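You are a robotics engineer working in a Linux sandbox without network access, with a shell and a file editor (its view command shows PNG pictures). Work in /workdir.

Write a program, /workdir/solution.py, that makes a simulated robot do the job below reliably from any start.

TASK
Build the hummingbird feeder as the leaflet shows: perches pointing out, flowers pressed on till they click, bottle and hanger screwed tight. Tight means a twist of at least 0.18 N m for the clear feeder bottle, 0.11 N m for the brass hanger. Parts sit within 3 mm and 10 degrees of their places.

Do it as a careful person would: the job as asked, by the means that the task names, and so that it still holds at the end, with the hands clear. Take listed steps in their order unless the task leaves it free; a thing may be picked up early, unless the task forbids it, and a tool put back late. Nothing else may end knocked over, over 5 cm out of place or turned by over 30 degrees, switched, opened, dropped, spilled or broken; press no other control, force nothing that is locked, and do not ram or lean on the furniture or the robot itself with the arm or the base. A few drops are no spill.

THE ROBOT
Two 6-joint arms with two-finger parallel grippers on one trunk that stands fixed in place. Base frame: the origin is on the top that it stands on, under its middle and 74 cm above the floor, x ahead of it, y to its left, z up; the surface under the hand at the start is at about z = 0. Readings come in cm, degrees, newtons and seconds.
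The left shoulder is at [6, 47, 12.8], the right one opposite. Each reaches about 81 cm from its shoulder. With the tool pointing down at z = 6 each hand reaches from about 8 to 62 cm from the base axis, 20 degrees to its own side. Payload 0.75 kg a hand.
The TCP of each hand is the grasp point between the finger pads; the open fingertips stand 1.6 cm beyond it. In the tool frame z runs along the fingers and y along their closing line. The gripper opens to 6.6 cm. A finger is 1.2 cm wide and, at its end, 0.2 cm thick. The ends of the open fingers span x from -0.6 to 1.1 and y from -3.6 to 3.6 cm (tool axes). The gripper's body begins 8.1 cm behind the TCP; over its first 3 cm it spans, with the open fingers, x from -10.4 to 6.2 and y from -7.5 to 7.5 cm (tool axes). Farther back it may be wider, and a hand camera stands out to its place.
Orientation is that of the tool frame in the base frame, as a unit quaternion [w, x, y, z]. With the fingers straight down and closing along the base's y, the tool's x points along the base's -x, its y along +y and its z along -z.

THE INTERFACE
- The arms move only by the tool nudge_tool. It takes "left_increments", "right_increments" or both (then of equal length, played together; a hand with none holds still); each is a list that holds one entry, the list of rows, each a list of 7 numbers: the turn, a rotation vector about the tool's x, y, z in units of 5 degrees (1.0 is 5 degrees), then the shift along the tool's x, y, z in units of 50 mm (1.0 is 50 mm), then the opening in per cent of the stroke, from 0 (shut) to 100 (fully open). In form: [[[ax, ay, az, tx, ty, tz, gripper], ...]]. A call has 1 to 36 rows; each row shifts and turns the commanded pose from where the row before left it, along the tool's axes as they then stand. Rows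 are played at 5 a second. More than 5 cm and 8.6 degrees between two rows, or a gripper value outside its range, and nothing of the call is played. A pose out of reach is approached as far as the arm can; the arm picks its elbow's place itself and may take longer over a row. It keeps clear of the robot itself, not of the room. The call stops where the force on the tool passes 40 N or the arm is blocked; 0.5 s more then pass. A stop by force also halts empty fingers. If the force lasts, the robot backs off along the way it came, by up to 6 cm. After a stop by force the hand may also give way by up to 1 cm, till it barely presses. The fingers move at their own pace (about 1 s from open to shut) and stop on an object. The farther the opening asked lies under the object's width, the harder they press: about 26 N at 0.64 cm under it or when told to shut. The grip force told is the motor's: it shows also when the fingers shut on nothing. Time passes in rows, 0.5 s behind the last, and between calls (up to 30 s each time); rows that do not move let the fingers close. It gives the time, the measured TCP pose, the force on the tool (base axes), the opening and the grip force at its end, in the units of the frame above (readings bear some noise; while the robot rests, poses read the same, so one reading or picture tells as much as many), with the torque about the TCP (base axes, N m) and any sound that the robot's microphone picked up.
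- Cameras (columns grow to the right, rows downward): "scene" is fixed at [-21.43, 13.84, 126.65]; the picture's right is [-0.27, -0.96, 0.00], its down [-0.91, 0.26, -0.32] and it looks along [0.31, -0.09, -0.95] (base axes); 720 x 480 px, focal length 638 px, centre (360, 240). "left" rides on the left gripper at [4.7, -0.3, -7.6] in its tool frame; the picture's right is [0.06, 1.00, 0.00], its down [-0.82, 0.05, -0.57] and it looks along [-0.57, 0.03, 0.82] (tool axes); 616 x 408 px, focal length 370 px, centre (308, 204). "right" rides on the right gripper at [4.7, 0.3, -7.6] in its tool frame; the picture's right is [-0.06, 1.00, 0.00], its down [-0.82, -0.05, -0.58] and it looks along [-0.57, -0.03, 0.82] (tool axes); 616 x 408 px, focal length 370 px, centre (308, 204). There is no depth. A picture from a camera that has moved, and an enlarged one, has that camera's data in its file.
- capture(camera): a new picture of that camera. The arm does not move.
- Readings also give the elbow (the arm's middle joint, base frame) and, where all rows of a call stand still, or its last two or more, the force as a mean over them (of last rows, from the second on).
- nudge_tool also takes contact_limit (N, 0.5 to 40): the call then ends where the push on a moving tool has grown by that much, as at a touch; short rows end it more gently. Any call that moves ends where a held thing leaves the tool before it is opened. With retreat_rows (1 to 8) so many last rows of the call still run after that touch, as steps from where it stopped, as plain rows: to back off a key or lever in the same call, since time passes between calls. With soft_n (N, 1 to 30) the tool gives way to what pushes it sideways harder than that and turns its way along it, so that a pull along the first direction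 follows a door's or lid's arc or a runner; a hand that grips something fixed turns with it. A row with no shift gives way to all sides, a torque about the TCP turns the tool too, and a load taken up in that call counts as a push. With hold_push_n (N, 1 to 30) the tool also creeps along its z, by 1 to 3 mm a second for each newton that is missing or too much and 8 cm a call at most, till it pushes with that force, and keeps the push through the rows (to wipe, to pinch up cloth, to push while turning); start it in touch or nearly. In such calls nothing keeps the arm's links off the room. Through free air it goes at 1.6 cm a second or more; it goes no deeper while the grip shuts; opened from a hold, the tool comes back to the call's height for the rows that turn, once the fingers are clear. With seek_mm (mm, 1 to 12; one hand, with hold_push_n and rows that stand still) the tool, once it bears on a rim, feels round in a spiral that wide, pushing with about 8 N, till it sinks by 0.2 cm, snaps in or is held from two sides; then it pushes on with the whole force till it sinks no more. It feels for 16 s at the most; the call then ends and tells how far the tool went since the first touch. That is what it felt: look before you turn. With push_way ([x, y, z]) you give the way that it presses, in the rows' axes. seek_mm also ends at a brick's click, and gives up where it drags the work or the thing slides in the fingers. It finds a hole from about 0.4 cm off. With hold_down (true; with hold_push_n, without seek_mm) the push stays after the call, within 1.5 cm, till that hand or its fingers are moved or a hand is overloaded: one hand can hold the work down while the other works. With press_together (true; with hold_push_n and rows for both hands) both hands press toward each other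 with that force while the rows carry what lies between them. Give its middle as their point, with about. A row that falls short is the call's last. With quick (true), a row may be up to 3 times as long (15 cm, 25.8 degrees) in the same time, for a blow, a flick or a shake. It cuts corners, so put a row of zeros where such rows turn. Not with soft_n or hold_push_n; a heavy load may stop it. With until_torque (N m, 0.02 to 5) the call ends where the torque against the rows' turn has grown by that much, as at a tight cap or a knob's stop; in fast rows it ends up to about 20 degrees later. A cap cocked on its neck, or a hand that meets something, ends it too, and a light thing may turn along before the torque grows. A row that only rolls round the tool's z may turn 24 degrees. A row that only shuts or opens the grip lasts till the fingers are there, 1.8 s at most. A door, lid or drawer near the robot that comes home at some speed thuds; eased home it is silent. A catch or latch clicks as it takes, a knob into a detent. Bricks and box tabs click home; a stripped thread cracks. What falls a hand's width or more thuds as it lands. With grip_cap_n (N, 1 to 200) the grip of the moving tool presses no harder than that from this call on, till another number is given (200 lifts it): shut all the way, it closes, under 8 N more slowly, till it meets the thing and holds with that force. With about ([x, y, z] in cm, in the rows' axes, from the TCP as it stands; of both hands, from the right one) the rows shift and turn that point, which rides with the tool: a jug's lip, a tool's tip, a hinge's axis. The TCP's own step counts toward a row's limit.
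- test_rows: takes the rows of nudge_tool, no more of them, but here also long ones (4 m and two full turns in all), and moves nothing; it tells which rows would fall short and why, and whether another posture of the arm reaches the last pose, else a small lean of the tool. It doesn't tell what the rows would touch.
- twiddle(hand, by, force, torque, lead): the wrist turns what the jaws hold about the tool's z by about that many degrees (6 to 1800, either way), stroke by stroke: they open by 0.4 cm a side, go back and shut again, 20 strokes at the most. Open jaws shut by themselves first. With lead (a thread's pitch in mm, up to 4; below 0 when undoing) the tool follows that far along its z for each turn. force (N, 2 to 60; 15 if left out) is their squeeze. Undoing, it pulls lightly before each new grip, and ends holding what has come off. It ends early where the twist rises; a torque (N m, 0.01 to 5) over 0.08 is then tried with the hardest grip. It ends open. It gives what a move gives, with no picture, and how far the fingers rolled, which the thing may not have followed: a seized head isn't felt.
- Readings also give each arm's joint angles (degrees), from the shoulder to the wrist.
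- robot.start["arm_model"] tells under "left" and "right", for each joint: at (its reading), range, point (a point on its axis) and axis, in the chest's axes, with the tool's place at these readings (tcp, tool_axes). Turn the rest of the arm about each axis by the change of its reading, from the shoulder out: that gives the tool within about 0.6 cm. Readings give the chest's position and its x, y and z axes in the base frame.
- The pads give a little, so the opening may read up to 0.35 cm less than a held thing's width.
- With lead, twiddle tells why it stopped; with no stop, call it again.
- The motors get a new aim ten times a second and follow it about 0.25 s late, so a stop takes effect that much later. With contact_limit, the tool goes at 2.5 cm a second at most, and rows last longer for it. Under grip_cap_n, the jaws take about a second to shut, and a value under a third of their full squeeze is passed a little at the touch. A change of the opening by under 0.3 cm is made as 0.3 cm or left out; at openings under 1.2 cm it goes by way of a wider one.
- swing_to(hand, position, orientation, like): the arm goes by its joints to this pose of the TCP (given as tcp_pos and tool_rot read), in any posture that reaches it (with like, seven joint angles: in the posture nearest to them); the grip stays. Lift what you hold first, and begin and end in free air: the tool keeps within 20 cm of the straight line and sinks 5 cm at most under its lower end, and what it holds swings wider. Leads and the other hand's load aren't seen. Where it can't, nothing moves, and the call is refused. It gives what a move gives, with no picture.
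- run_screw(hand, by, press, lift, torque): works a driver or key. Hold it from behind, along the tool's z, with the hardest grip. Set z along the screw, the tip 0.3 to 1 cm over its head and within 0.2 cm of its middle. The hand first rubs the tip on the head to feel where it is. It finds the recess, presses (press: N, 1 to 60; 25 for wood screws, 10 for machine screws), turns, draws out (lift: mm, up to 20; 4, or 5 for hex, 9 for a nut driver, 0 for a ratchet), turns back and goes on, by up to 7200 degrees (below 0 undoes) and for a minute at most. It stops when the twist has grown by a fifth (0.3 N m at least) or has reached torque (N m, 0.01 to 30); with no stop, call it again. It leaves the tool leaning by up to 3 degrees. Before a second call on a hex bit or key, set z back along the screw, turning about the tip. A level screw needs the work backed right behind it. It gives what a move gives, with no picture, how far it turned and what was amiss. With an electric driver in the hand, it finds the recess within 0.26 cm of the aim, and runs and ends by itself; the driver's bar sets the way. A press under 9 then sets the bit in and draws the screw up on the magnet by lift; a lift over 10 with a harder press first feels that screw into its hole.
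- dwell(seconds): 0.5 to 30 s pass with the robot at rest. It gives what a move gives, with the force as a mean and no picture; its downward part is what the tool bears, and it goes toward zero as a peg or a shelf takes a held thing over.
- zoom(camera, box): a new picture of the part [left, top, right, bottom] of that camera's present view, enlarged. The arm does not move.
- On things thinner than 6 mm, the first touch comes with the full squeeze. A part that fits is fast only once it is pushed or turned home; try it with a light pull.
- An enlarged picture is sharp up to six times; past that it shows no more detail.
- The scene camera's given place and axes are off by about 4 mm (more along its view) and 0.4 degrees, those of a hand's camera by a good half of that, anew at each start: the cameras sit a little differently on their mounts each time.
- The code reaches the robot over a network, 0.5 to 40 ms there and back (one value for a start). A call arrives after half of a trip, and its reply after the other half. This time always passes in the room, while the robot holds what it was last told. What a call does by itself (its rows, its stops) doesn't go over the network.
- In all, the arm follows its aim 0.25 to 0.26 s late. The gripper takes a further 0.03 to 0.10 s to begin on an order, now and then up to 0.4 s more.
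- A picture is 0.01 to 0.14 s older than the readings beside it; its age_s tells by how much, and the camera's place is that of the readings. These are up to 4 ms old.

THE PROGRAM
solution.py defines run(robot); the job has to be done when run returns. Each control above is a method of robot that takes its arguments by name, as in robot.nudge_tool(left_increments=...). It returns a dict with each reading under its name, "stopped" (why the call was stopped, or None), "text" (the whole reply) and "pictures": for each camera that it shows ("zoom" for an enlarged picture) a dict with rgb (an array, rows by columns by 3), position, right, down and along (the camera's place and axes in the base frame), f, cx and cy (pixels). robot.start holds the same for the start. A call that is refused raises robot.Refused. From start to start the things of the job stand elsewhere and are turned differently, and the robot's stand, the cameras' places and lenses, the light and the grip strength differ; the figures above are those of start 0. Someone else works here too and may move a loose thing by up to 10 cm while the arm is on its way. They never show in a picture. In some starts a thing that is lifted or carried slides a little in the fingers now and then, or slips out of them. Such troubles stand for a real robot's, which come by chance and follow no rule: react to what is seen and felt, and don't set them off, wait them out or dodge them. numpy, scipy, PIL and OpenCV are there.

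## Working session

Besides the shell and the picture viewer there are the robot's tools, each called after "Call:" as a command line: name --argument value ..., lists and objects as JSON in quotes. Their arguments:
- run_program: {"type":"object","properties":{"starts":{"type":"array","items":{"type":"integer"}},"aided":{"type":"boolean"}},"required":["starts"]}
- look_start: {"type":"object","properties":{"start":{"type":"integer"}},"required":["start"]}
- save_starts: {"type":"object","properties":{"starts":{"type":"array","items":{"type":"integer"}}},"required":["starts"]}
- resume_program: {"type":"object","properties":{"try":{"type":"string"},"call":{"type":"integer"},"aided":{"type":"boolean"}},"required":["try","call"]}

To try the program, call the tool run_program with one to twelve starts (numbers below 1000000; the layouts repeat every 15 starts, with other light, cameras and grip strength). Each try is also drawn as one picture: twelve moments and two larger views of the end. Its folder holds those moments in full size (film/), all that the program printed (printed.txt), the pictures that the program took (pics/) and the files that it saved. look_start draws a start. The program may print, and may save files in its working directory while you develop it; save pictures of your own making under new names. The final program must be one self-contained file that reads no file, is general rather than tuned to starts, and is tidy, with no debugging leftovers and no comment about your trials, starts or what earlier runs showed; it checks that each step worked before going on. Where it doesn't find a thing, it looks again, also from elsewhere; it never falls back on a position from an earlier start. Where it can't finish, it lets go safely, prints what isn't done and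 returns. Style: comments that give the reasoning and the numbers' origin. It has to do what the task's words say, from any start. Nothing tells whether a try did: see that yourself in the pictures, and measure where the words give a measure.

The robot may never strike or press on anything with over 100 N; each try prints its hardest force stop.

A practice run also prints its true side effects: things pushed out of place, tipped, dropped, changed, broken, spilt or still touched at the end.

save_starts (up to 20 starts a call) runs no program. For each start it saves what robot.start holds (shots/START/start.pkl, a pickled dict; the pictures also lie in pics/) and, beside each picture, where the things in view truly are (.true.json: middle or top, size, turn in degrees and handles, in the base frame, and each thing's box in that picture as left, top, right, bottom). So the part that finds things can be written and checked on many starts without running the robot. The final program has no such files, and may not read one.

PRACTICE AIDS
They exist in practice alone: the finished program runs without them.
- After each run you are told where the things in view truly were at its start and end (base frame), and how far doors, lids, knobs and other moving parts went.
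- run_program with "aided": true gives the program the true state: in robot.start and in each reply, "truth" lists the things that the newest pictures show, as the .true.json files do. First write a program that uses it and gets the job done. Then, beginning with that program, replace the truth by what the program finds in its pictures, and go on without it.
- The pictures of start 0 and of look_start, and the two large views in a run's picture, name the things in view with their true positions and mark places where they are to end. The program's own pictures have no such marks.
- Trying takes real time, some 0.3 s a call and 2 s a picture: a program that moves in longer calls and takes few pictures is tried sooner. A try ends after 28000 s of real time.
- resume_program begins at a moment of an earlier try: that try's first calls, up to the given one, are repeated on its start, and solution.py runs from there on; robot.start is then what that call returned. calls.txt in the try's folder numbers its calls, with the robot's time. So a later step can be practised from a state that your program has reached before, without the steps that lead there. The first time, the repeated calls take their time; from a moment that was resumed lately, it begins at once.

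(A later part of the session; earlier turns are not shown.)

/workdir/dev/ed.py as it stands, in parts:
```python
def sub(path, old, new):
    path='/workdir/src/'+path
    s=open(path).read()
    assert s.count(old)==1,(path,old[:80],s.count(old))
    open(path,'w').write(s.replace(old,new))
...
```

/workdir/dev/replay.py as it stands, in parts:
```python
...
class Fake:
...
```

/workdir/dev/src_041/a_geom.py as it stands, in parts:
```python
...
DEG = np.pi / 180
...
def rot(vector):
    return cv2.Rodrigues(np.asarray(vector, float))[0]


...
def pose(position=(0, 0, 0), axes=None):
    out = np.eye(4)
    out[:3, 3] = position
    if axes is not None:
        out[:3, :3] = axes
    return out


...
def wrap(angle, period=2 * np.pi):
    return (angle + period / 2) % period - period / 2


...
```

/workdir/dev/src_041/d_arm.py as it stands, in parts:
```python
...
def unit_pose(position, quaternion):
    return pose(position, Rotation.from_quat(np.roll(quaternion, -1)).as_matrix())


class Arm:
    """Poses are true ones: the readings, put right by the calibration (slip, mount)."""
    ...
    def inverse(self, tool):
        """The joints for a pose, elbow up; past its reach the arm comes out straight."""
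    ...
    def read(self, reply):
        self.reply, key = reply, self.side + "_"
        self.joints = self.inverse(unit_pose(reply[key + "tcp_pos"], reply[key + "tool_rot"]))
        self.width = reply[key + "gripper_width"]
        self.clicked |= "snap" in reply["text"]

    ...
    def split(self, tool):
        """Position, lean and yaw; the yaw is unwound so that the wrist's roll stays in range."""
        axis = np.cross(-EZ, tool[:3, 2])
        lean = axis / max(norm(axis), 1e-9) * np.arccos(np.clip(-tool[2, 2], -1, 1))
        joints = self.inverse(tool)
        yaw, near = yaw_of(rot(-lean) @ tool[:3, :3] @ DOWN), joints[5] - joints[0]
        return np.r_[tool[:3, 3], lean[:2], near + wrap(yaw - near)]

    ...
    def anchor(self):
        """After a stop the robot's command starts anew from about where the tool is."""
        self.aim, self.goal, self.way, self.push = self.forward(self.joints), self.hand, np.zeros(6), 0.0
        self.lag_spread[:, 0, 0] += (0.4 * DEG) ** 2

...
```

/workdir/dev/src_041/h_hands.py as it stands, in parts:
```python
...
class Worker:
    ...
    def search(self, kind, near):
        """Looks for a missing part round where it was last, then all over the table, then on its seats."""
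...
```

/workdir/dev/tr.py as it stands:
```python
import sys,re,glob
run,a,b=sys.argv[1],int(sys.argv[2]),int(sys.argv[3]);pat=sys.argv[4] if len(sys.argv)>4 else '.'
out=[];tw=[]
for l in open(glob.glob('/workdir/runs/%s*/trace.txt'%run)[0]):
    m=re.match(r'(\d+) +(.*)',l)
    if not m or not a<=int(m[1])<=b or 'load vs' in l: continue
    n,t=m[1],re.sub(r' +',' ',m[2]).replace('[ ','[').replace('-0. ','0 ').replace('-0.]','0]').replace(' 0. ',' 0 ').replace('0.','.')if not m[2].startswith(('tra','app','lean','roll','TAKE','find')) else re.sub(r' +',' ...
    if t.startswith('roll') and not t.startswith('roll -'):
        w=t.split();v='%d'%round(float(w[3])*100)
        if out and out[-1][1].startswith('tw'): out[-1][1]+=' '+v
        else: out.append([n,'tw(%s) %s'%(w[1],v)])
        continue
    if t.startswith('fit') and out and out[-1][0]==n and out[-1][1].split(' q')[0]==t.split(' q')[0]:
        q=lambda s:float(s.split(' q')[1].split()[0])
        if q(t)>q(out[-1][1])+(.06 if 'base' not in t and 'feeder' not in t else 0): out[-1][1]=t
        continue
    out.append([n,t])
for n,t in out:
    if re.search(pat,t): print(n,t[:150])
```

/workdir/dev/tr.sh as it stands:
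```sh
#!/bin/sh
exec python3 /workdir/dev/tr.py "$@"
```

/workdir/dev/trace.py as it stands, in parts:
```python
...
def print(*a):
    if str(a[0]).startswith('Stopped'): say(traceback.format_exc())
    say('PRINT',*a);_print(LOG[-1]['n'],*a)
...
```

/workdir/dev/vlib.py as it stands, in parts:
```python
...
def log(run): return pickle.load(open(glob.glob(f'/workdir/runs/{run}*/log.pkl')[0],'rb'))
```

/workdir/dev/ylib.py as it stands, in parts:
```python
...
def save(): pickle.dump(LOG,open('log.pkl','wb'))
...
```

```bash
cd /workdir/dev; cat > lagroll.py <<'EOF'
import sys
from replay import *
def series(run):
    L=log(run);F=Fake(L,0);arms={s:Arm(F,s) for s in ('left','right')};out=[]
    for e in L[1:]:
        if e['call']!='nudge_tool': continue
        for s,A in arms.items():
            k=s+'_increments'
            if k not in e['kw']: continue
            q0=A.inverse(A.aim)[5];last=q0
            for r in e['kw'][k][0]:
                prev=A.inverse(A.aim)[5]
                A.aim=A.aim@pose(np.array(r[3:6])*5,rot(np.array(r[:3])*5*DEG))
            A.read(e['r'])
            if e['r']['stopped'] or 'out of reach' in e['r']['text']: A.anchor();out.append((e['n'],s,None,0,0,0,0));continue
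            d=wrap(A.inverse(A.aim)[5]-q0)/DEG
            pure=all(abs(np.array(r)[[0,1,3,4,5]]).max()<1e-6 for r in e['kw'][k][0])
            out.append((e['n'],s,d,7*wrap(A.joints-A.inverse(A.aim))[5],A.width,pure,e['r'][s+'_moment'][2],A.joints[5]/DEG))
    return out
if __name__=='__main__':
  for run in sys.argv[1:]:
    S=series(run);print(run)
    for side in ('left','right'):
        for sign in (-1,1):
            v=[(o[0],o[3],o[6]) for o in S if o[1]==side and o[2] is not None and o[2]*sign>10 and not o[5]]
            if v: print('  ',side,'joint',sign,'n',len(v),'lag',np.percentile([x[1] for x in v],[10,50,90]).round(3),'M',np.percentile([x[2] for x in v],[10,50,90]).round(2),' last:',' '.join('%d:%.0f'%(n,100*t) for n,t,m in v[-8:]))
        v=[(o[3],o[6]) for o in S if o[1]==side and o[2] is not None and o[5] and o[2]<-19 and o[4]>5]
        if v: print('  ',side,'bottle run',np.median(v,0).round(3))
        v=[(o[3],o[6]) for o in S if o[1]==side and o[2] is not None and o[5] and o[2]<-19 and o[4]<3]
        if v: print('  ',side,'hanger run',np.median(v,0).round(3))
EOF
python3 lagroll.py 041_start112 041_start113 041_start114 041_start117 041_start118 041_start119
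```

```text
041_start112
   left joint -1 n 18 lag [-0.05  0.01  0.05] M [-0.09  0.    0.06]  last: 128:3 152:-2 160:-2 203:3 214:4 281:5 289:5 360:3
   left joint 1 n 19 lag [-0.08 -0.04 -0.01] M [-0.05 -0.01  0.04]  last: 186:-8 190:-1 193:5 205:-2 252:-2 260:-4 341:-7 369:-6
   right joint -1 n 22 lag [-0.02  0.03  0.09] M [-0.02 -0.01  0.03]  last: 610:0 668:5 704:2 809:7 839:-3 943:1 986:1 1120:4
   right joint 1 n 35 lag [-0.02  0.    0.05] M [-0.04 -0.01  0.01]  last: 1060:3 1090:6 1152:-1 1182:2 1213:6 1244:1 1274:4 1304:-3
   right bottle run [0.1  0.04]
   right hanger run [0.14 0.03]
041_start113
   left joint -1 n 17 lag [-0.09 -0.01  0.01] M [-0.04  0.    0.04]  last: 435:-6 459:-6 473:-4 492:7 565:-9 584:-9 604:-7 623:-14
   left joint 1 n 18 lag [-0.09 -0.05  0.02] M [-0.07 -0.    0.03]  last: 409:-7 436:-10 460:-9 481:-2 501:-8 525:-9 546:-8 653:4
   left bottle run [0.03 0.04]
   left hanger run [0.01 0.03]
   right joint -1 n 18 lag [0.04 0.07 0.09] M [-0.01  0.03  0.07]  last: 164:6 184:6 210:10 218:4 258:8 266:9 312:7 337:7
   right joint 1 n 23 lag [-0.01  0.01  0.06] M [-0.07 -0.02  0.03]  last: 175:-1 191:6 199:-1 232:1 241:1 280:3 289:-2 321:2
041_start114
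   left joint -1 n 21 lag [-0.05  0.    0.05] M [-0.05 -0.01  0.05]  last: 115:-3 154:2 207:-3 215:4 236:-2 284:5 292:0 313:5
   left joint 1 n 21 lag [-0.08 -0.03  0.02] M [-0.07  0.01  0.06]  last: 107:6 127:-3 135:-1 162:-3 173:-15 182:0 228:-3 255:-8
   right joint -1 n 19 lag [0.02 0.05 0.09] M [-0.04 -0.01  0.03]  last: 451:3 460:2 472:5 481:6 523:3 642:6 753:8 771:18
   right joint 1 n 18 lag [-0.01  0.02  0.07] M [-0.05 -0.01  0.02]  last: 504:2 543:6 562:5 583:1 604:4 623:8 661:8 691:4
   right bottle run [0.1  0.04]
   right hanger run [0.11 0.02]
041_start117
   left joint -1 n 18 lag [-0.05 -0.01  0.03] M [-0.04  0.    0.09]  last: 90:-1 108:0 174:-13 198:-5 228:-1 285:-2 772:-2 781:-2
   left joint 1 n 22 lag [-0.11 -0.05 -0.  ] M [-0.12 -0.01  0.07]  last: 241:-12 249:-11 263:-4 272:-0 765:-4 767:0 776:-10 785:-1
   right joint -1 n 23 lag [-0.    0.06  0.15] M [-0.07 -0.01  0.06]  last: 478:13 486:9 507:3 547:5 566:3 698:9 762:17 786:17
   right joint 1 n 23 lag [-0.02  0.03  0.07] M [-0.05  0.01  0.07]  last: 586:3 607:7 628:4 647:5 667:8 728:7 764:1 788:2
   right bottle run [0.1  0.03]
   right hanger run [0.14 0.03]
041_start118
   left joint -1 n 23 lag [-0.04  0.01  0.06] M [-0.05  0.01  0.06]  last: 217:-4 225:3 249:1 296:-12 326:7 552:-1 554:-5 564:0
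   left joint 1 n 37 lag [-0.1  -0.04 -0.02] M [-0.08 -0.01  0.07]  last: 540:-14 542:-4 544:-6 546:-17 556:-12 558:-3 560:-8 562:-5
   right joint -1 n 23 lag [-0.03  0.02  0.08] M [-0.05 -0.02  0.04]  last: 571:2 573:5 575:8 578:-4 619:1 659:-0 756:-5 786:-2
   right joint 1 n 28 lag [-0.05 -0.01  0.02] M [-0.06 -0.01  0.03]  last: 639:-1 678:-2 699:-3 718:-1 737:-1 816:-3 846:-1 864:1
   right bottle run [0.08 0.04]
   right hanger run [0.06 0.01]
041_start119
   left joint -1 n 21 lag [-0.05 -0.01  0.04] M [-0.08  0.    0.04]  last: 138:-5 189:4 211:-1 232:-4 240:1 282:-14 290:-4 372:-1
   left joint 1 n 24 lag [-0.1  -0.04  0.  ] M [-0.08 -0.03  0.05]  last: 182:-9 198:-4 219:-11 234:-10 260:-14 269:-1 348:1 357:-4
   right joint -1 n 16 lag [-0.05  0.04  0.08] M [-0.04  0.    0.03]  last: 464:-2 490:-1 510:7 534:23 543:10 596:-5 674:-5 692:-17
   right joint 1 n 16 lag [-0.07 -0.02  0.03] M [-0.04 -0.01  0.01]  last: 439:2 465:3 491:-1 558:-4 577:-3 617:-11 636:-7 655:-6
   right bottle run [0.09 0.04]
   right hanger run [0.03 0.02]
```

```bash
cd /workdir/dev; cat > lag2.py <<'EOF'
from lagroll import *
for run,a,b in (('041_start112',700,800),('041_start117',660,760),('041_start118',755,865),('041_start119',660,700),('041_start112',500,532)):
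    S=[o for o in series(run) if o[2] is not None and a<=o[0]<=b and o[5] and o[2]<-3];print(run)
    prev=None;l1=l2=l3=''
    for o in S:
        if prev and o[0]!=prev[0]+1: print('tw',l1);print('M ',l2);print('dq',l3);l1=l2=l3='';prev=None
        l1+='%4.0f'%(100*o[3]);l2+='%4.0f'%(100*o[6]);l3+='%4.0f'%(-10*(o[7]-prev[7]) if prev else 0);prev=o
    print('tw',l1);print('M ',l2);print('dq',l3)
EOF
python3 lag2.py
```

```text
041_start112
tw   14   9  10  18  27  26  25  31  29  27  20  30  26  23  16  14  24  24  13   9
M    10   5  -1  15  26  24  25  30  30  24  21  27  25  22  10  17  19  20   4  -5
dq    0  44  39  33  32  41  40  36  41  42  45  32  43  43  46  41  32  40  48  44
tw   25  27
M    20  23
dq    0 198
tw   15  13   9  16  24  29  26  26  24  32  28  21  28  31  25  25  25  28   9   9
M    14   8  -2   8  26  24  27  24  22  31  23  19  23  27  24  23  27  24   6   9
dq    0  42  43  35  33  36  43  40  42  33  44  46  34  37  45  41  39  38  56  40
tw   14  10   4  18  22  30  27  25  22  14  18  21  18  12  17  12  13  16
M    11   4  -3   9  17  25  27  24  22   3  18  17  13   8   8   7   8  10
dq    0  43  45  29  36  34  42  41  43  46  36  38  43  44  36  44  39  38
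041_start117
tw   18  15  18
M     9   3   3
dq    0 203 198
tw   24  19  22  21  21  29  29  30  23  20  25  25  22  22  22  24  20  22  22  23
M    18  16  10  13   8  19  22  23  14  11  17  20  15  14  15  14  11  11   8  13
dq    0  44  37  41  40  34  40  39  46  42  35  41  42  40  40  39  43  38  40  39
tw   23  23  22  16  23  21  26  27  26  25  24  20  24  27  28  23  27  29  21  23
M    18  13  11   7  11  17  14  16  19  18  12  13  15  15  21  20  13  21  13  17
dq    0  41  40  45  34  41  36  39  40  41  41  43  37  38  39  44  37  38  47  38
tw   14  15  14  18  27  29  32  31  33  32  30  30  29  23  23  17  22  24  27  29
M     3   3  -3  14  23  21  28  25  29  26  27  27  21  15   9   6  15  18  21  22
dq    0  39  41  36  33  38  38  41  38  41  42  40  41  45  40  45  35  38  38  38
041_start118
tw    4   4   4   6   7   5   9   7   7   4  11  13  14  20  19  19  14  15  12  13
M    -1   2   4   3   2   2   1   2   2   6   9   9  15  25  13  16  14  17   9  14
dq    0  40  40  39  39  42  37  42  40  43  35  38  40  35  40  41  44  39  43  39
tw   17  20  11  17  16  15  12  17  15  15  26  14  18  14  15  16  18  18  12  16
M    20  15  16  20  12  22  16  17  13  19  22  17  16  19  14  15  14  10  17  12
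dq    0  38  47  36  40  41  43  35  42  40  31  50  37  44  39  39  38  40  45  37
tw   17  18  18  17  20  21  16  20  16  18  14  19  16  19  21  20  18  18  26  21
M    22  21  20  20  26  23  17  22  19  29  17  23  18  25  30  24  26  20  32  32
dq    0  39  40  41  38  39  44  37  43  38  43  36  42  38  39  40  41  41  33  44
tw    9   5   6  13  26  31
M     5   5   5  15  30  39
dq    0  43  40  34  29  36
041_start119
tw   -2  -3   2   3   0  10  10
M     2  -2   3   7   2  12  19
dq    0 201 196 199 202 192 201
tw    8   3   0   7  14  16  21  22
M     8   5  -1  11  19  28  29  31
dq    0  44  42  35  34  39  35  39
041_start112
tw    8  11   8  10   9  11   9  12   6  13  10   8   9  30
M     1   3   1   8   2   7   5  -2   3   3   3   3   5  23
dq    0 197 202 198 201 198 201 198 205 194 203 201 200 183
tw   37  39
M    41  45
dq    0  39
```

```bash
cd /workdir/dev; cat > lag3.py <<'EOF'
from replay import *
import glob
def rolls(run):
    L=log(run);out=[]
    for e in L[1:]:
        if e['call']!='nudge_tool': continue
        for s in ('left','right'):
            k=s+'_increments'
            if k not in e['kw']: continue
            R=np.array(e['kw'][k][0])
            if len(R)==1 and abs(R[0,[0,1,3,4,5]]).max()<1e-6 and R[0,2]>.5:
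                r=e['r'];z=unit_pose(r[s+'_tcp_pos'],r[s+'_tool_rot'])[:3,2]
                out.append((e['n'],R[0,2]*5,r[s+'_gripper_width'],-np.dot(r[s+'_moment'],z),r[s+'_moment'][2],r[s+'_tcp_pos'][2]))
    return np.array(out)
if __name__=='__main__':
  for run in sorted(glob.glob('../runs/041_*')+glob.glob('../runs/033_*')):
    run=run.split('/')[-1];R=rolls(run)
    if not len(R): continue
    t=run
    for name,m in (('bottle',R[:,2]>5),('hanger',R[:,2]<3)):
        v=R[m&(R[:,1]>10)]
        if len(v)<10: continue
        v=v[:int(len(v)*.8)][:55]
        t+=' | %s n%d proj %.3f +-%.3f  Mz %.3f +-%.3f'%(name,len(v),np.median(v[:,3]),v[:,3].std(),np.median(v[:,4]),v[:,4].std())
    print(t)
EOF
python3 lag3.py
```

```text
033_start102 | bottle n30 proj 0.040 +-0.025  Mz 0.030 +-0.024 | hanger n50 proj 0.020 +-0.018  Mz 0.020 +-0.018
033_start105 | bottle n31 proj 0.041 +-0.024  Mz 0.040 +-0.022 | hanger n44 proj 0.025 +-0.020  Mz 0.020 +-0.020
033_start106 | bottle n29 proj 0.027 +-0.035  Mz 0.030 +-0.029 | hanger n44 proj 0.016 +-0.021  Mz 0.020 +-0.023
033_start111 | bottle n29 proj 0.045 +-0.030  Mz 0.050 +-0.028 | hanger n44 proj 0.020 +-0.021  Mz 0.010 +-0.021
041_start112 | bottle n29 proj 0.044 +-0.025  Mz 0.040 +-0.025 | hanger n55 proj 0.028 +-0.024  Mz 0.030 +-0.024
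041_start113 | bottle n30 proj 0.044 +-0.024  Mz 0.035 +-0.022 | hanger n44 proj 0.022 +-0.022  Mz 0.020 +-0.022
041_start114 | bottle n29 proj 0.034 +-0.021  Mz 0.040 +-0.023 | hanger n55 proj 0.023 +-0.020  Mz 0.020 +-0.021
041_start115 | bottle n29 proj 0.040 +-0.024  Mz 0.050 +-0.025 | hanger n50 proj 0.022 +-0.024  Mz 0.020 +-0.024
041_start116 | bottle n29 proj 0.044 +-0.020  Mz 0.060 +-0.025 | hanger n44 proj 0.019 +-0.020  Mz 0.020 +-0.021
041_start117 | bottle n31 proj 0.046 +-0.024  Mz 0.030 +-0.021 | hanger n55 proj 0.029 +-0.021  Mz 0.020 +-0.021
041_start118 | bottle n30 proj 0.036 +-0.021  Mz 0.035 +-0.021 | hanger n55 proj 0.019 +-0.022  Mz 0.020 +-0.023
041_start119 | bottle n29 proj 0.039 +-0.022  Mz 0.040 +-0.023 | hanger n44 proj 0.016 +-0.021  Mz 0.020 +-0.021
```

```bash
cd /workdir; grep -E "^(79[5-9]|80[0-6]) " runs/041_start112/trace.txt | cut -c1-200; grep -h "!!" runs/041_*/trace.txt | grep -v snap | cut -c1-140 | sed 's/^[0-9]* *//' | sort | uniq -c | sort -rn | head
```

```text
795     roll 4 tw 0.176 M 0.13 p[16.9 -5.5 16.9] e[-3.8 -1.3 -9.7] F[ 0.5  4.4 12.7] w2.13
796     roll 4 tw 0.123 M 0.08 p[16.9 -5.5 16.9] e[ -3.1  -1.  -10. ] F[-1.6 -4.6  6. ] w2.11
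797     roll 4 tw 0.168 M 0.08 p[16.9 -5.5 16.9] e[ -3.9  -1.1 -10.1] F[-2.2 -5.6  3.5] w2.07
798     roll 4 tw 0.116 M 0.07 p[16.8 -5.4 16.8] e[ -4.2  -0.6 -10.1] F[-1.1  2.6  9. ] w1.98
799     roll 4 tw 0.132 M 0.08 p[16.8 -5.4 16.8] e[ -5.   -0.6 -10.1] F[-1.5  0.2  4.9] w1.93
800     roll 4 tw 0.159 M 0.10 p[16.8 -5.5 16.8] e[ -4.9  -0.7 -10.3] F[-2.3 -3.4  3.9] w1.91
801     roll 4 tw 0.132 M 0.06 p[16.8 -5.4 16.8] e[ -5.   -0.5 -10.5] F[-1.9 -2.6  3.1] w1.78
801 PRINT Trouble: the hanger can't be turned.
801 RECOVER
803     grip 4.0 w 3.7 0.1
805    travel right p[17.7 -5.7 23.3] e[-0.6  0.9  1.7] F[ -4.9 -10.6  -5.6] w6.57 yaw 0
806       fit feeder1 q0.68 [ -0.3  -4.4  -0.1   0.1  -0.  -11.2]
806 ADD hanger cpu 144
      1 !! None heard: thud
```

```bash
cd /workdir; for a in "112 36 50" "113 148 162" "115 118 136" "115 165 179"; do set -- $a; echo == $1; dev/tr.sh 041_start$1 $2 $3 | cut -c1-150; done
```

```text
== 112
36 fit base q.98 [1.8 0 2.9 0 .3 -1.5]
37 travel left p[14.6 -2.4 12.1] e[1.7 -0.4 -1.5] F[0.7 -5.5 3.7] w6.60 yaw -209
38 fit base q.96 [1.9 -2. 1.9 .1 -.1 -1.2]
39 travel left p[30. 46.9 29.9] e[0.4 -1. -0.5] F[-5.7 -0.1 -7.3] w6.60 yaw -0
40 travel right p[12.6 -1.1 12.1] e[3.5 -2.3 -1.2] F[-1. -9.6 0.2] w6.60 yaw -51
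41 fit base q.95 [1.1 3.5 1.8 .3 -.6 -.9]
42 travel right p[14.1 -3.3 11.9] e[-2.5 -0.2 -1.3] F[2.3 11.6 -0.9] w6.60 yaw 80
43 fit base q.96 [-2.8 .9 1.3 .1 0 -.8]
44 travel right p[16.1 -0.5 12.4] e[1.5 3.1 1.1] F[-1.9 -5.7 0.7] w6.60 yaw 210
45 fit base q.97 [1.3 -1.6 1.1 -.1 -.1 -.8]
45 calib [2. 2.1 1.9 2.6 2.9 2. 2.2 1.5 2.5 1.8 1.6 2.3 2.1 1.3 .7 1.6] [14.84 -.36] [array([-.3, .1, .3, 1.6, -1.3, -.3]), array([0 , .1, .1, .2, -.8
45 find perch (23.1 22.3) (26.5 39.9) (19.4 30.9) (16.6 21.0) (33.8 23.7)
45 find flower (12.4 13.7) (5.5 18.2) (-1.5 17.3) (5.9 12.5) (-0.4 29.8)
45 find gasket (2.1 -16.7 up)
45 fit rest q.88 [.5 1.2 -.1 0 0 -15.2]
45 find bottle (14.7 -18.8)
45 find cup (16.8 -27.9)
45 find hanger (-2.4 -24.0)
45 SHIFT BASE [35.91 -3.22 0 . 0 . ] [17.84 1.64]
46 travel right p[14.7 0. 9.1] e[-1.3 0.8 -0.9] F[-2.5 -11.4 -0.2] w4.00 yaw 84
47 fit base q.03 [.3 1.2 .1 0 0 0 ]
47 PRINT Trouble: the base is no longer where it was.
47 RECOVER
49 grip 4.0 w 4.0 .1
== 113
148 fit perch q.80 [.9 .2 -.1 -.2 -.8 -.1]
149 travel right p[21.4 -10.3 6.6] e[-1.9 0.6 -2.8] F[-3.8 -7.8 0.5] w1.48 yaw -69
150 fit perch q.79 [1.4 .2 -1.8 -.6 -2.1 -.2]
150 fit base q.87 [.1 -.1 0 0 0 0 ]
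150 miss .19
151 approach x1 p[21.6 -10.3 4.7] e[-0. 0.2 0.3] F[1.8 1.3 4.6] w1.48
152 fit perch q.81 [-.1 0 .2 .1 0 0 ]
152 fit base q.78 [.2 0 .2 0 0 -.2]
152 miss .04
153 lean 0 p[21.7 -10.4 3.9] e[0.5 -0.4 -0.6] F[-1.1 -0.5 2.5] w1.48
154 lean 4 p[21.6 -10.4 2.9] e[0.2 -0.9 -1.9] F[1.15 1.48 7.27] w1.48
156 grip 2.8 w 2.81 .0
158 fit base q.49 [0 .7 -.1 0 . -.4]
158 PRINT Trouble: the base is no longer where it was.
158 RECOVER
160 grip 2.8 w 2.81 .0
162 travel right p[18.9 -3.4 22.7] e[-0.5 -0.9 -2.7] F[-5. -12.1 -5.8] w6.59 yaw -30
== 115
118 fit perch q.76 [-2.2 .2 4.5 .3 .5 .6]
119 travel left p[13. 0.7 6.8] e[-1.5 2.2 -2.1] F[-0.5 -2.4 4.8] w1.51 yaw -117
120 fit perch q.75 [-1.8 .2 3.9 .3 .5 .7]
120 fit base q.96 [.1 0 -.1 0 0 .2]
120 miss .32
123 approach x3 p[13.2 0.4 4.8] e[0. -0.4 0.2] F[0.8 -1.3 3.6] w1.51
124 fit perch q.72 [-2.2 .2 4.5 .6 .3 .8]
124 fit base q.94 [-.2 .1 .2 0 0 0 ]
124 miss .04
125 lean 0 p[13.1 0.3 4.1] e[-0.3 -1.5 1.5] F[0.7 -3.4 3.9] w1.51
126 lean 4 p[13. 0.6 2.8] e[-1.8 1.2 -3. ] F[0.42 -2.18 4.13] w1.51
128 grip 2.8 w 2.82 .1
130 fit base q.80 [2.8 3.1 -.1 0 0 0 ]
130 fit perch q.73 [-.8 -1.7 -1.8 .2 -.4 -1.5]
130 PRINT Trouble: the perch is not seen on its seat.
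130 RECOVER
132 grip 2.8 w 2.82 .0
134 travel left p[16.5 7.3 23.3] e[-0.7 0.5 1.6] F[-1.9 11.8 -4.7] w6.60 yaw -120
135 fit base q.87 [-.2 .8 0 0 0 -.9]
135 ADD perch cpu 36
136 travel left p[14. 2.6 7.9] e[0.8 0.3 0.8] F[0.3 -1.4 3.8] w2.81 yaw -117
== 115
165 travel left p[10.4 12.9 6.6] e[0.3 2.8 -1.5] F[1.2 8.2 0.7] w1.51 yaw -219
166 fit perch q.70 [1.2 .1 1. .1 -1.5 -.1]
166 fit base q.90 [-.2 -.2 .7 0 0 -.1]
166 miss .36
168 approach x2 p[10.3 12.5 4.5] e[-0.2 -0.4 -0.1] F[0.8 -0.9 4.8] w1.51
169 fit perch q.78 [.4 .2 3.5 -.3 -.3 -.3]
169 fit base q.89 [-.2 .2 .2 0 0 .4]
169 miss .03
170 lean 0 p[10.3 12.6 3.7] e[-0. 0.4 0.3] F[0.8 -1.3 4.2] w1.51
171 lean 4 p[10.2 12.7 2.6] e[-1.4 1.3 -2.2] F[-0.04 -0.41 3.41] w1.51
173 grip 2.8 w 2.81 .1
175 fit base q.56 [-.4 -1.4 .1 0 . -1. ]
175 PRINT Trouble: the base is no longer where it was.
175 RECOVER
177 grip 2.8 w 2.81 .1
179 travel left p[16.1 7.4 22.8] e[-1.1 0.5 -3.3] F[-0.4 9.5 -5. ] w6.60 yaw -180
```

```bash
cd /workdir; python3 dev/fits.py 041_start113 1 158 >/dev/null; cp dev/m1.png dev/a.png; python3 dev/fits.py 041_start115 2 175 130 > /dev/null; cp dev/m1.png dev/b.png; dev/tr.sh 041_start116 405 447 | grep -B3 PRINT | cut -c1-150;  python3 dev/fits.py 041_start116 2 411 443 >/dev/null; cp dev/m1.png dev/c.png; python3 - <<'EOF'
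from PIL import Image
ims=[Image.open('dev/%s.png'%k) for k in 'abc'];print([i.size for i in ims])
ims=[i.resize((int(i.width*300/i.height),300)) for i in ims]
W=Image.new('RGB',(ims[0].width+ims[1].width,600))
W.paste(ims[0],(0,0));W.paste(ims[1],(ims[0].width,0));W.paste(ims[2],(0,300));W.save('dev/m1.png')
EOF
```

```text
405 tw(20) 8 6 7
409 grip 6.6 w 6.6 .1
411 fit feeder0 q.54 [1. .6 -.6 .1 0 -1. ]
411 PRINT Trouble: the base is no longer where it was.
--
424 tw(20) 6 9 11 11 8 4 6 10 10 9 10 10 11 11 9 7
441 grip 6.6 w 6.6 .0
443 fit feeder0 q.54 [. -.1 .1 0 0 0 ]
443 PRINT Trouble: the base is no longer where it was.
[(616, 408), (1232, 408), (1232, 408)]
```

View /workdir/dev/m1.png

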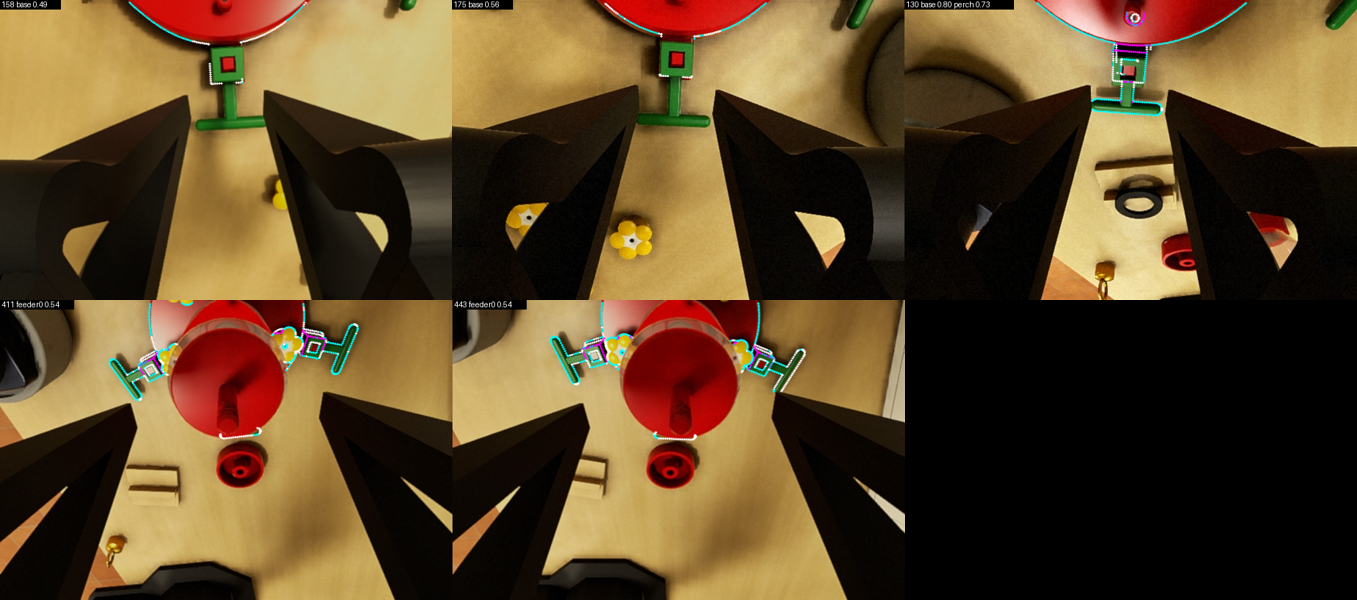

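```bash
cd /workdir; python3 - <<'EOF'
import re,glob,numpy as np,collections
D=collections.defaultdict(list)
for f in sorted(glob.glob('runs/041_*/trace.txt')+glob.glob('runs/035_*/trace.txt')+glob.glob('runs/033_*/trace.txt')):
    started=False;kind=None
    for l in open(f):
        if ' ADD ' in l: started=True;kind=l.split()[2]
        m=re.search(r'fit (\w+) q([\d.]+)',l)
        if m and started: D[kind,m[1]].append((float(m[2]),f[5:17],l.split()[0]))
for k,v in sorted(D.items()):
    q=np.array([x[0] for x in v])
    if len(q)>20: print(k,len(q),np.percentile(q,[2,5,10,25,50,90]).round(2),'n<.55',(q<.55).sum(),'n .35-.55',((q>.35)&(q<.55)).sum())
print([x for k,v in D.items() if k[1] in('base','feeder0','feeder1') for x in v if .3<x[0]<.56])
EOF
```

```text
('bottle', 'base') 50 [0.76 0.78 0.8  0.83 0.88 0.95] n<.55 0 n .35-.55 0
('bottle', 'bottle') 200 [0.3  0.73 0.77 0.8  0.85 0.93] n<.55 7 n .35-.55 2
('bottle', 'feeder0') 96 [0.49 0.53 0.6  0.65 0.69 0.8 ] n<.55 8 n .35-.55 6
('cup', 'cup') 120 [0.69 0.69 0.7  0.71 0.74 0.88] n<.55 0 n .35-.55 0
('cup', 'feeder1') 48 [0.6  0.6  0.63 0.67 0.72 0.79] n<.55 0 n .35-.55 0
('flower', 'base') 425 [0.74 0.78 0.8  0.85 0.91 0.97] n<.55 0 n .35-.55 0
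('flower', 'flower') 898 [0.61 0.71 0.77 0.83 0.89 0.96] n<.55 16 n .35-.55 11
('gasket', 'base') 214 [0.64 0.65 0.65 0.67 0.8  0.96] n<.55 0 n .35-.55 0
('gasket', 'gasket') 231 [0.01 0.01 0.02 0.46 0.81 0.94] n<.55 60 n .35-.55 9
('hanger', 'feeder1') 331 [0.   0.   0.1  0.68 0.74 0.82] n<.55 40 n .35-.55 0
('hanger', 'hanger') 364 [0.32 0.39 0.45 0.6  0.7  0.88] n<.55 59 n .35-.55 48
('perch', 'base') 328 [0.51 0.7  0.83 0.89 0.95 0.98] n<.55 10 n .35-.55 10
('perch', 'perch') 766 [0.59 0.64 0.66 0.72 0.81 0.91] n<.55 8 n .35-.55 6
[(0.54, '033_start100', '100'), (0.48, '033_start100', '100'), (0.52, '033_start100', '166'), (0.39, '033_start100', '166'), (0.45, '033_start100', '166'), (0.49, '041_start113', '158'), (0.42, '041_start113', '158'), (0.48, '041_start113', '158'), (0.47, '041_start115', '175'), (0.52, '041_start115', '175'), (0.53, '041_start116', '411'), (0.54, '041_start116', '411'), (0.52, '041_start116', '411'), (0.51, '041_start116', '443'), (0.52, '041_start116', '443'), (0.54, '041_start116', '443'), (0.32, '041_start118', '469'), (0.55, '033_start106', '434')]
```

```bash
cd /workdir; cat src/b_vision.py
```

```text
# ----------------------------------------------------------------------------
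# Seeing: a part is a set of convex solids whose edges are fitted to a picture.
# ----------------------------------------------------------------------------

NOTHING, RED, GREEN, YELLOW, DARK, WHITE, BRASS, HOLE, CLEAR, WOOD = range(10)


class Solid:
    """The convex hull of some points. With creases, its inner edges count too."""

    def __init__(self, points, colour, creases=False, edges=True):
        self.points, self.colour = np.asarray(points, float), colour
        hull = ConvexHull(self.points)
        _, first, face = np.unique(hull.equations.round(4) + 0.0, axis=0,
                                   return_index=True, return_inverse=True)
        self.planes, face = hull.equations[first], face.ravel()
        self.edges = np.array([
            [*np.delete(corners, k), face[i], face[j]]
            for i, corners in enumerate(hull.simplices) if edges
            for k, j in enumerate(hull.neighbors[i]) if j > i and face[i] != face[j]],
            int).reshape(-1, 4)
        normals = self.planes[self.edges[:, 2:], :3]
        self.sharp = creases & ((normals[:, 0] * normals[:, 1]).sum(1) < 0.5)
        self.middle = self.points.mean(0)
        self.radius = norm(self.points - self.middle).max()

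    def moved(self, frame):
        out = copy(self)
        out.points, out.middle, out.planes = apply(frame, self.points), apply(frame, self.middle), self.planes @ inv(frame)
        return out

    def entry(self, eye, rays):
        """At what multiple of each ray from the eye it enters the solid (inf: never)."""
        out = np.full(len(rays), np.inf)
        near = norm(np.cross(rays, self.middle - eye)) < self.radius * norm(rays)
        if near.any():
            slope = rays[near] @ self.planes[:, :3].T
            slope[slope == 0] = 1e-12
            reach = -(self.planes[:, :3] @ eye + self.planes[:, 3]) / slope
            enter = np.where(slope < 0, reach, 0).max(1)
            leave = np.where(slope > 0, reach, np.inf).min(1)
            out[near] = np.where(enter < leave, enter, np.inf)
        return out


def block(xs, ys, zs, frame=np.eye(4)):
    return apply(frame, [(x, y, z) for x in xs for y in ys for z in zs])


def lathe(profile, sides=24, frame=np.eye(4)):
    """The points of a turned shape, from its (radius, height) profile."""
    turn = np.arange(sides) * 2 * np.pi / sides
    return apply(frame, np.vstack([np.c_[r * np.cos(turn), r * np.sin(turn), np.full(sides, z)]
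                                   for r, z in profile]))


def cast(bodies, rays):
    """Depth multiple and colour of what rays from the camera meet first among (solids, pose)."""
    depth, colour = np.full(len(rays), np.inf), np.full(len(rays), NOTHING)
    for solids, frame in bodies:
        eye, local = inv(frame)[:3, 3], rays @ frame[:3, :3]
        for solid in solids:
            entry = solid.entry(eye, local)
            colour[entry < depth] = solid.colour
            depth = np.minimum(depth, entry)
    return depth, colour


def ramp(value, low, high):
    return np.clip((value - low) / (high - low), 0, 1)


def likeness(rgb, colour):
    """How much white-balanced pixels look like a colour, from 0 to 1.

    Ratios are used, so that shade matters little. After balancing, the wooden
    top has green / red = 0.83 and blue / red = 0.45; in deep shade 0.7 and 0.3.
    """
    r, g, b = np.moveaxis(rgb + 2.0, -1, 0)
    top = np.maximum(r, g)
    if colour == RED:  # a sheen makes it pink, but green and blue stay alike
        return ramp((r - g) / (np.abs(g - b) + 0.12 * r + 6), 0.9, 1.7) * ramp(r, 22, 36)
    if colour == GREEN:  # between the fingers it may be all but black
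        return np.maximum(ramp(g / r, 0.88, 1.1) * ramp(g / b, 1.25, 1.6), 0.6 * ramp(top, 36, 22))
    if colour in (YELLOW, BRASS):
        return ramp(b / r, 0.3, 0.12) * ramp(g / r, 0.33, 0.48) * ramp(g / r, 1.1, 1.0) * ramp(r, 45, 75)
    if colour == DARK:
        return ramp(top, 75, 45)
    if colour == WHITE:
        return ramp(b / top, 0.58, 0.72) * ramp(g / r, 0.75, 0.85) * ramp(top, 70, 110)
    return np.ones_like(r)


def told_camera(picture):
    axes = np.column_stack([picture["right"], picture["down"], picture["along"]])
    return pose(picture["position"], Rotation.from_matrix(axes).as_matrix())


class View:
    """A picture from a hand's camera, with its pinhole model and the arm's state."""

    def __init__(self, picture, arm):
        self.rgb = picture["rgb"].astype(np.float32) * np.float32(arm.gain)
        self.height, self.width = self.rgb.shape[:2]
        self.f, self.centre = picture["f"], np.array([picture["cx"], picture["cy"]]) - 0.5
        self.arm, self.likes = arm, {}
        self.joints = arm.inverse(told_camera(picture) @ inv(arm.told_mount))
        self.fingers = (fingers(arm.width), inv(arm.mount))
        self.load = [(MODEL[arm.load.kind], inv(arm.mount) @ arm.load.frame)] if arm.load else []
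        self.free = self.beside([self.fingers, *self.load])

    def beside(self, bodies):
        """A mask of the pixels that lie at least 7 px off these (solids, pose in the camera)."""
        mask = np.ones((self.height, self.width), np.uint8)
        for solids, frame in bodies:
            for solid in solids:
                corners = np.clip(self.project(apply(frame, solid.points)), -2e4, 2e4)
                cv2.fillConvexPoly(mask, cv2.convexHull(corners.astype(np.int32)), 0)
        return cv2.erode(mask, np.ones((15, 15), np.uint8))

    @property
    def camera(self):
        """Where the camera truly was, by the newest calibration."""
        return self.arm.forward(self.joints + self.arm.slip) @ self.arm.mount

    def like(self, colour):
        if colour not in self.likes:
            self.likes[colour] = likeness(cv2.blur(self.rgb, (3, 3)), colour)
        return self.likes[colour]

    def project(self, points):
        return self.centre + self.f * points[..., :2] / np.maximum(points[..., 2:], 1e-3)

    def rays(self, pixels):
        pixels = np.asarray(pixels, float)
        return np.concatenate([(pixels - self.centre) / self.f, np.ones_like(pixels[..., :1])], -1)

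    def inside(self, pixels, margin=0):
        return ((pixels >= margin) & (pixels <= [self.width - 1 - margin, self.height - 1 - margin])).all(-1)

    def sample(self, pixels):
        flat = pixels.reshape(len(pixels), -1, 2).astype(np.float32)
        return cv2.remap(self.rgb, flat[..., 0], flat[..., 1], cv2.INTER_LINEAR,
                         borderMode=cv2.BORDER_REPLICATE).reshape(*pixels.shape[:-1], 3)


class Outline:
    """Points on those edges of a posed part that a view ought to show."""

    def __init__(self, view, solids, frame, others=(), spacing=4.0):
        eye = inv(frame)[:3, 3]
        ends, sides, inner, colour, source = [], [], [], [], []
        for index, solid in enumerate(solids):
            facing = (solid.planes[:, :3] @ eye + solid.planes[:, 3] > 0)[solid.edges[:, 2:]]
            crease = facing.all(1) & solid.sharp
            shown = crease | (facing.sum(1) == 1)
            ends.append(solid.points[solid.edges[shown, :2]])
            inner.append(crease[shown])
            sides.append(np.tile(solid.middle, (shown.sum(), 1)))
            colour.append(np.full(shown.sum(), solid.colour))
            source.append(np.c_[np.full(shown.sum(), index), solid.edges[shown, :2]])
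        ends, sides, inner, colour, source = map(np.concatenate, (ends, sides, inner, colour, source))
        seen = apply(frame, ends)
        run = np.diff(view.project(seen), axis=1)[:, 0]
        length = norm(run) * (seen[..., 2].min(1) > 1.0)
        count = np.minimum(np.ceil(length / spacing), 150).astype(int)
        edge = np.repeat(np.arange(len(ends)), count)
        part = (np.arange(len(edge)) - (np.cumsum(count) - count)[edge] + 0.5) / count[edge]
        points = ends[edge, 0] + part[:, None] * (ends[edge, 1] - ends[edge, 0])
        seen = apply(frame, points)
        pixels = view.project(seen)
        normals = run[edge] @ np.array([[0.0, 1.0], [-1.0, 0.0]]) / length[edge, None]
        normals *= np.sign(((pixels - view.project(apply(frame, sides[edge]))) * normals).sum(1) + 1e-9)[:, None]

        # An edge counts if the rays just beside it get as far as it does, and
        # if it is more than a seam where one solid runs into its neighbour.
        keep = np.flatnonzero(view.inside(pixels, 3))
        bodies = [(solids, frame), *others]
        depth, behind = cast(bodies, view.rays(pixels[keep] + 0.6 * normals[keep]))
        gap = depth - seen[keep, 2]
        differs = np.where(behind == WHITE, YELLOW, behind) != colour[edge[keep]]  # a flower's heart is flush
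        good = np.where(inner[edge[keep]], gap > -0.12, gap > np.where(differs, -0.12, 0.25))
        if others:
            for side in (-2.5, 2.5):
                depth = cast(others, view.rays(pixels[keep] + side * normals[keep]))[0]
                good &= depth > seen[keep, 2]
        keep, edge = keep[good], edge[keep[good]]
        self.points, self.pixels, self.normals = points[keep], pixels[keep], normals[keep]
        self.colour, self.faint = colour[edge], inner[edge] | ~differs[good]
        self.weight = np.minimum(length[edge] / count[edge] / spacing, 1) * np.where(self.faint, 0.35, 1)
        self.source, self.part = source[edge], part[keep]

    def match(self, view, reach):
        """How far along its normal (px) the picture shows each point's edge, and how surely."""
        if not len(self.points):
            return np.zeros(0), np.zeros(0)
        half, pad = int(2 * reach), 5  # in steps of half a pixel
        along = np.arange(-half - pad, half + pad + 1) / 2
        line = self.pixels[:, None] + along[:, None] * self.normals[:, None]
        beside = self.normals[:, None, ::-1] * (1, -1)
        rgb = (view.sample(line - beside) + view.sample(line) + view.sample(line + beside)) / 3
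        slope = norm(rgb[:, 2:] - rgb[:, :-2])[:, pad - 2:2 - pad]
        peak = (slope[:, 1:-1] >= slope[:, :-2]) & (slope[:, 1:-1] > slope[:, 2:])
        before, after = rgb[:, pad - 4:-pad - 4], rgb[:, pad + 4:4 - pad]
        score = np.zeros(peak.shape)
        for colour in np.unique(self.colour):
            rows = self.colour == colour
            within, beyond = likeness(before[rows], colour), likeness(after[rows], colour)
            if colour == HOLE:  # mostly dark, but the table may shine through
                contrast = (after[rows].max(-1) + 5) / (before[rows].max(-1) + 5)
                border = ramp(contrast, 1.15, 1.5) + 0.6 * ramp(contrast, 0.6, 0.4)
            else:
                border = np.where(self.faint[rows, None] | (colour in (CLEAR, WOOD)), beyond, ramp(within - beyond, 0.1, 0.6))
            score[rows] = within * border
        strength = slope[:, 1:-1] / (slope[:, 1:-1] + 6 + 0.04 * (before + after).max(-1))
        score *= peak * strength * view.inside(line[:, pad:-pad], 1)
        best = (score * np.exp(-0.5 * (along[pad:-pad] / (0.8 * reach)) ** 2)).argmax(1)
        rows = np.arange(len(best))
        a, b, c = (slope[rows, best + k] for k in range(3))
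        shift = along[pad + best] + 0.25 * np.clip((a - c) / np.minimum(a - 2 * b + c, -1e-6), -1, 1)
        return shift, ramp(score[rows, best], 0.12, 0.45)

    def jacobian(self, view, frame):
        """Pixels along the normals for a small change of the part's pose, in its own axes."""
        seen = apply(frame, self.points)
        pull = np.c_[self.normals, -(self.normals * seen[:, :2]).sum(1) / seen[:, 2]]
        pull = (pull * view.f / seen[:, 2:]) @ frame[:3, :3]
        return np.c_[pull, np.cross(self.points, pull)]


class Fit:
    """A part's pose in a view: starts at a guess that is good to the given spread.

    The spread is six deviations, in the part's own axes.
    quality is the share of its strong edges that the picture shows in place.
    """

    # Neighbouring edge points err together, so each counts as one of 1.5 px.
    NOISE = 1.5

    def __init__(self, view, solids, guess, spread, others=(), reaches=(12, 8, 5, 3, 2.5)):
        prior = np.diag(spread ** -2.0)
        self.frame, self.quality = guess, 0.0
        for reach in reaches:
            outline = Outline(view, solids, self.frame, others, 4.0 if reach < 6 else 6.0)
            if outline.weight.sum() < 4:
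                return
            shift, sure = outline.match(view, reach)
            jacobian, drift = outline.jacobian(view, self.frame), offset(guess, self.frame)
            change = np.zeros(6)
            for scale in np.array([1, 0.6, 0.4, 0.28, 0.22, 0.22]) * reach:
                miss = shift - jacobian @ change
                weight = outline.weight * sure / (1 + (miss / scale) ** 2) ** 2 / self.NOISE ** 2
                info = jacobian.T @ (weight[:, None] * jacobian) + prior
                change = np.linalg.solve(info, jacobian.T @ (weight * shift) - prior @ drift)
            self.frame = self.frame @ step(change)
        strong = outline.weight * np.where(outline.faint, 0.3, 1)
        self.quality = (strong * sure * (np.abs(shift - jacobian @ change) < 1.2)).sum() / strong.sum()
        self.covariance = np.linalg.inv(info)
```

```bash
cd /workdir; python3 - <<'EOF'
import re,glob,numpy as np,collections
for f in sorted(glob.glob('runs/041_*/trace.txt')+glob.glob('runs/033_*/trace.txt')):
    Ls=open(f).read().split('\n');S=collections.defaultdict(list)
    for a,b in zip(Ls,Ls[1:]):
        if re.search('fit (feeder|base)',a):
            m=re.search(r'fit (hanger|bottle|cup) q([\d.]+) \[(.*)\]',b)
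            if m and a.split()[0]==b.split()[0]:
                v=np.array(m[3].split(),float);S[m[1]].append((float(m[2]),np.hypot(*v[:2])))
    if S: print(f[5:17],' | '.join('%s n%d qmin %.2f qmed %.2f dmax %.1f'%(k,len(v),min(x[0] for x in v),np.median([x[0] for x in v]),max(x[1] for x in v)) for k,v in S.items()))
EOF
```

```text
033_start101 bottle n7 qmin 0.10 qmed 0.13 dmax 1.0
033_start102 bottle n7 qmin 0.76 qmed 0.81 dmax 0.6 | cup n1 qmin 0.90 qmed 0.90 dmax 0.8 | hanger n17 qmin 0.60 qmed 0.69 dmax 0.9
033_start105 bottle n9 qmin 0.77 qmed 0.81 dmax 0.6 | cup n1 qmin 0.84 qmed 0.84 dmax 1.0 | hanger n13 qmin 0.58 qmed 0.68 dmax 0.9
033_start106 bottle n7 qmin 0.73 qmed 0.78 dmax 0.8 | cup n1 qmin 0.87 qmed 0.87 dmax 1.1 | hanger n15 qmin 0.59 qmed 0.66 dmax 1.3
033_start111 bottle n7 qmin 0.80 qmed 0.82 dmax 0.4 | cup n1 qmin 0.85 qmed 0.85 dmax 0.6 | hanger n15 qmin 0.65 qmed 0.71 dmax 0.4
041_start112 bottle n7 qmin 0.84 qmed 0.88 dmax 0.6 | cup n1 qmin 0.86 qmed 0.86 dmax 0.4 | hanger n58 qmin 0.57 qmed 0.80 dmax 0.5
041_start113 bottle n7 qmin 0.87 qmed 0.89 dmax 0.4 | cup n1 qmin 0.86 qmed 0.86 dmax 0.7 | hanger n15 qmin 0.58 qmed 0.66 dmax 0.6
041_start114 bottle n7 qmin 0.70 qmed 0.81 dmax 0.4 | cup n1 qmin 0.88 qmed 0.88 dmax 0.2 | hanger n25 qmin 0.63 qmed 0.71 dmax 0.4
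041_start115 bottle n7 qmin 0.83 qmed 0.89 dmax 0.4 | cup n1 qmin 0.82 qmed 0.82 dmax 0.5 | hanger n17 qmin 0.66 qmed 0.73 dmax 1.0
041_start116 bottle n5 qmin 0.73 qmed 0.76 dmax 0.4 | cup n1 qmin 0.81 qmed 0.81 dmax 0.6 | hanger n15 qmin 0.54 qmed 0.65 dmax 0.6
041_start117 bottle n7 qmin 0.77 qmed 0.89 dmax 0.6 | cup n1 qmin 0.92 qmed 0.92 dmax 0.7 | hanger n22 qmin 0.59 qmed 0.72 dmax 1.4
041_start118 bottle n7 qmin 0.77 qmed 0.83 dmax 0.6 | cup n1 qmin 0.91 qmed 0.91 dmax 0.6 | hanger n23 qmin 0.58 qmed 0.68 dmax 0.9
041_start119 bottle n7 qmin 0.82 qmed 0.85 dmax 0.3 | cup n1 qmin 0.84 qmed 0.84 dmax 0.7 | hanger n15 qmin 0.69 qmed 0.72 dmax 0.6
```

```bash
cd /workdir/dev; cat ed.py; python3 - <<'EOF'
from ed import *
sub('d_arm','''        self.joints = self.inverse(unit_pose(reply[key + "tcp_pos"], reply[key + "tool_rot"]))
        self.width = reply[key + "gripper_width"]
''','''        tool = unit_pose(reply[key + "tcp_pos"], reply[key + "tool_rot"])
        self.joints, self.width = self.inverse(tool), reply[key + "gripper_width"]
        # What the fingers put on a right-hand thread (N m): the last motor's torque less its friction.
        self.twist = -tool[:3, 2] @ reply[key + "moment"] - 0.03
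''')
EOF
git -C /workdir status 2>/dev/null | head -1; grep -n "twist" ../src/*.py | head -30
```

```text
def sub(path, old, new):
    path='/workdir/src/'+path
    s=open(path).read()
    assert s.count(old)==1,(path,old[:80],s.count(old))
    open(path,'w').write(s.replace(old,new))
def between(path,a,b,new):
    path='/workdir/src/'+path
    s=open(path).read()
    i=s.index(a);j=s.index(b,i) if b else len(s)
    open(path,'w').write(s[:i]+new+s[j:])
../src/i_job.py:7:# By how much the twist has to rise (N m: the task's figure and three times the reading's
../src/i_job.py:16:        self.running, self.snug = [], 0  # of the present screw: twists while it ran; strokes since it sat down
../src/i_job.py:113:        The push lends the feeder the friction on the table that bears the twist. Under a
../src/i_job.py:115:        The twist is read off the last joint's spring, to 0.02 N m. It holds that joint's
../src/i_job.py:127:            twist, known = STIFFNESS[5] * wrap(arm.joints - arm.inverse(arm.aim))[5], self.running
../src/i_job.py:128:            rises.append(twist - (min(np.median(known[-15:]), np.median(known[:8]) + 0.06) if len(known) > 4 else 0.16))
../src/i_job.py:132:            self.running += [] if self.snug else [twist]
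../src/i_job.py:133:        # A twist that stays up means that the feeder spun; one that is gone, a false alarm.Traceback (most recent call last):
  File "<stdin>", line 2, in <module>
  File "/workdir/dev/ed.py", line 3, in sub
    s=open(path).read()
      ~~~~^^^^^^
FileNotFoundError: [Errno 2] No such file or directory: '/workdir/src/d_arm'
```

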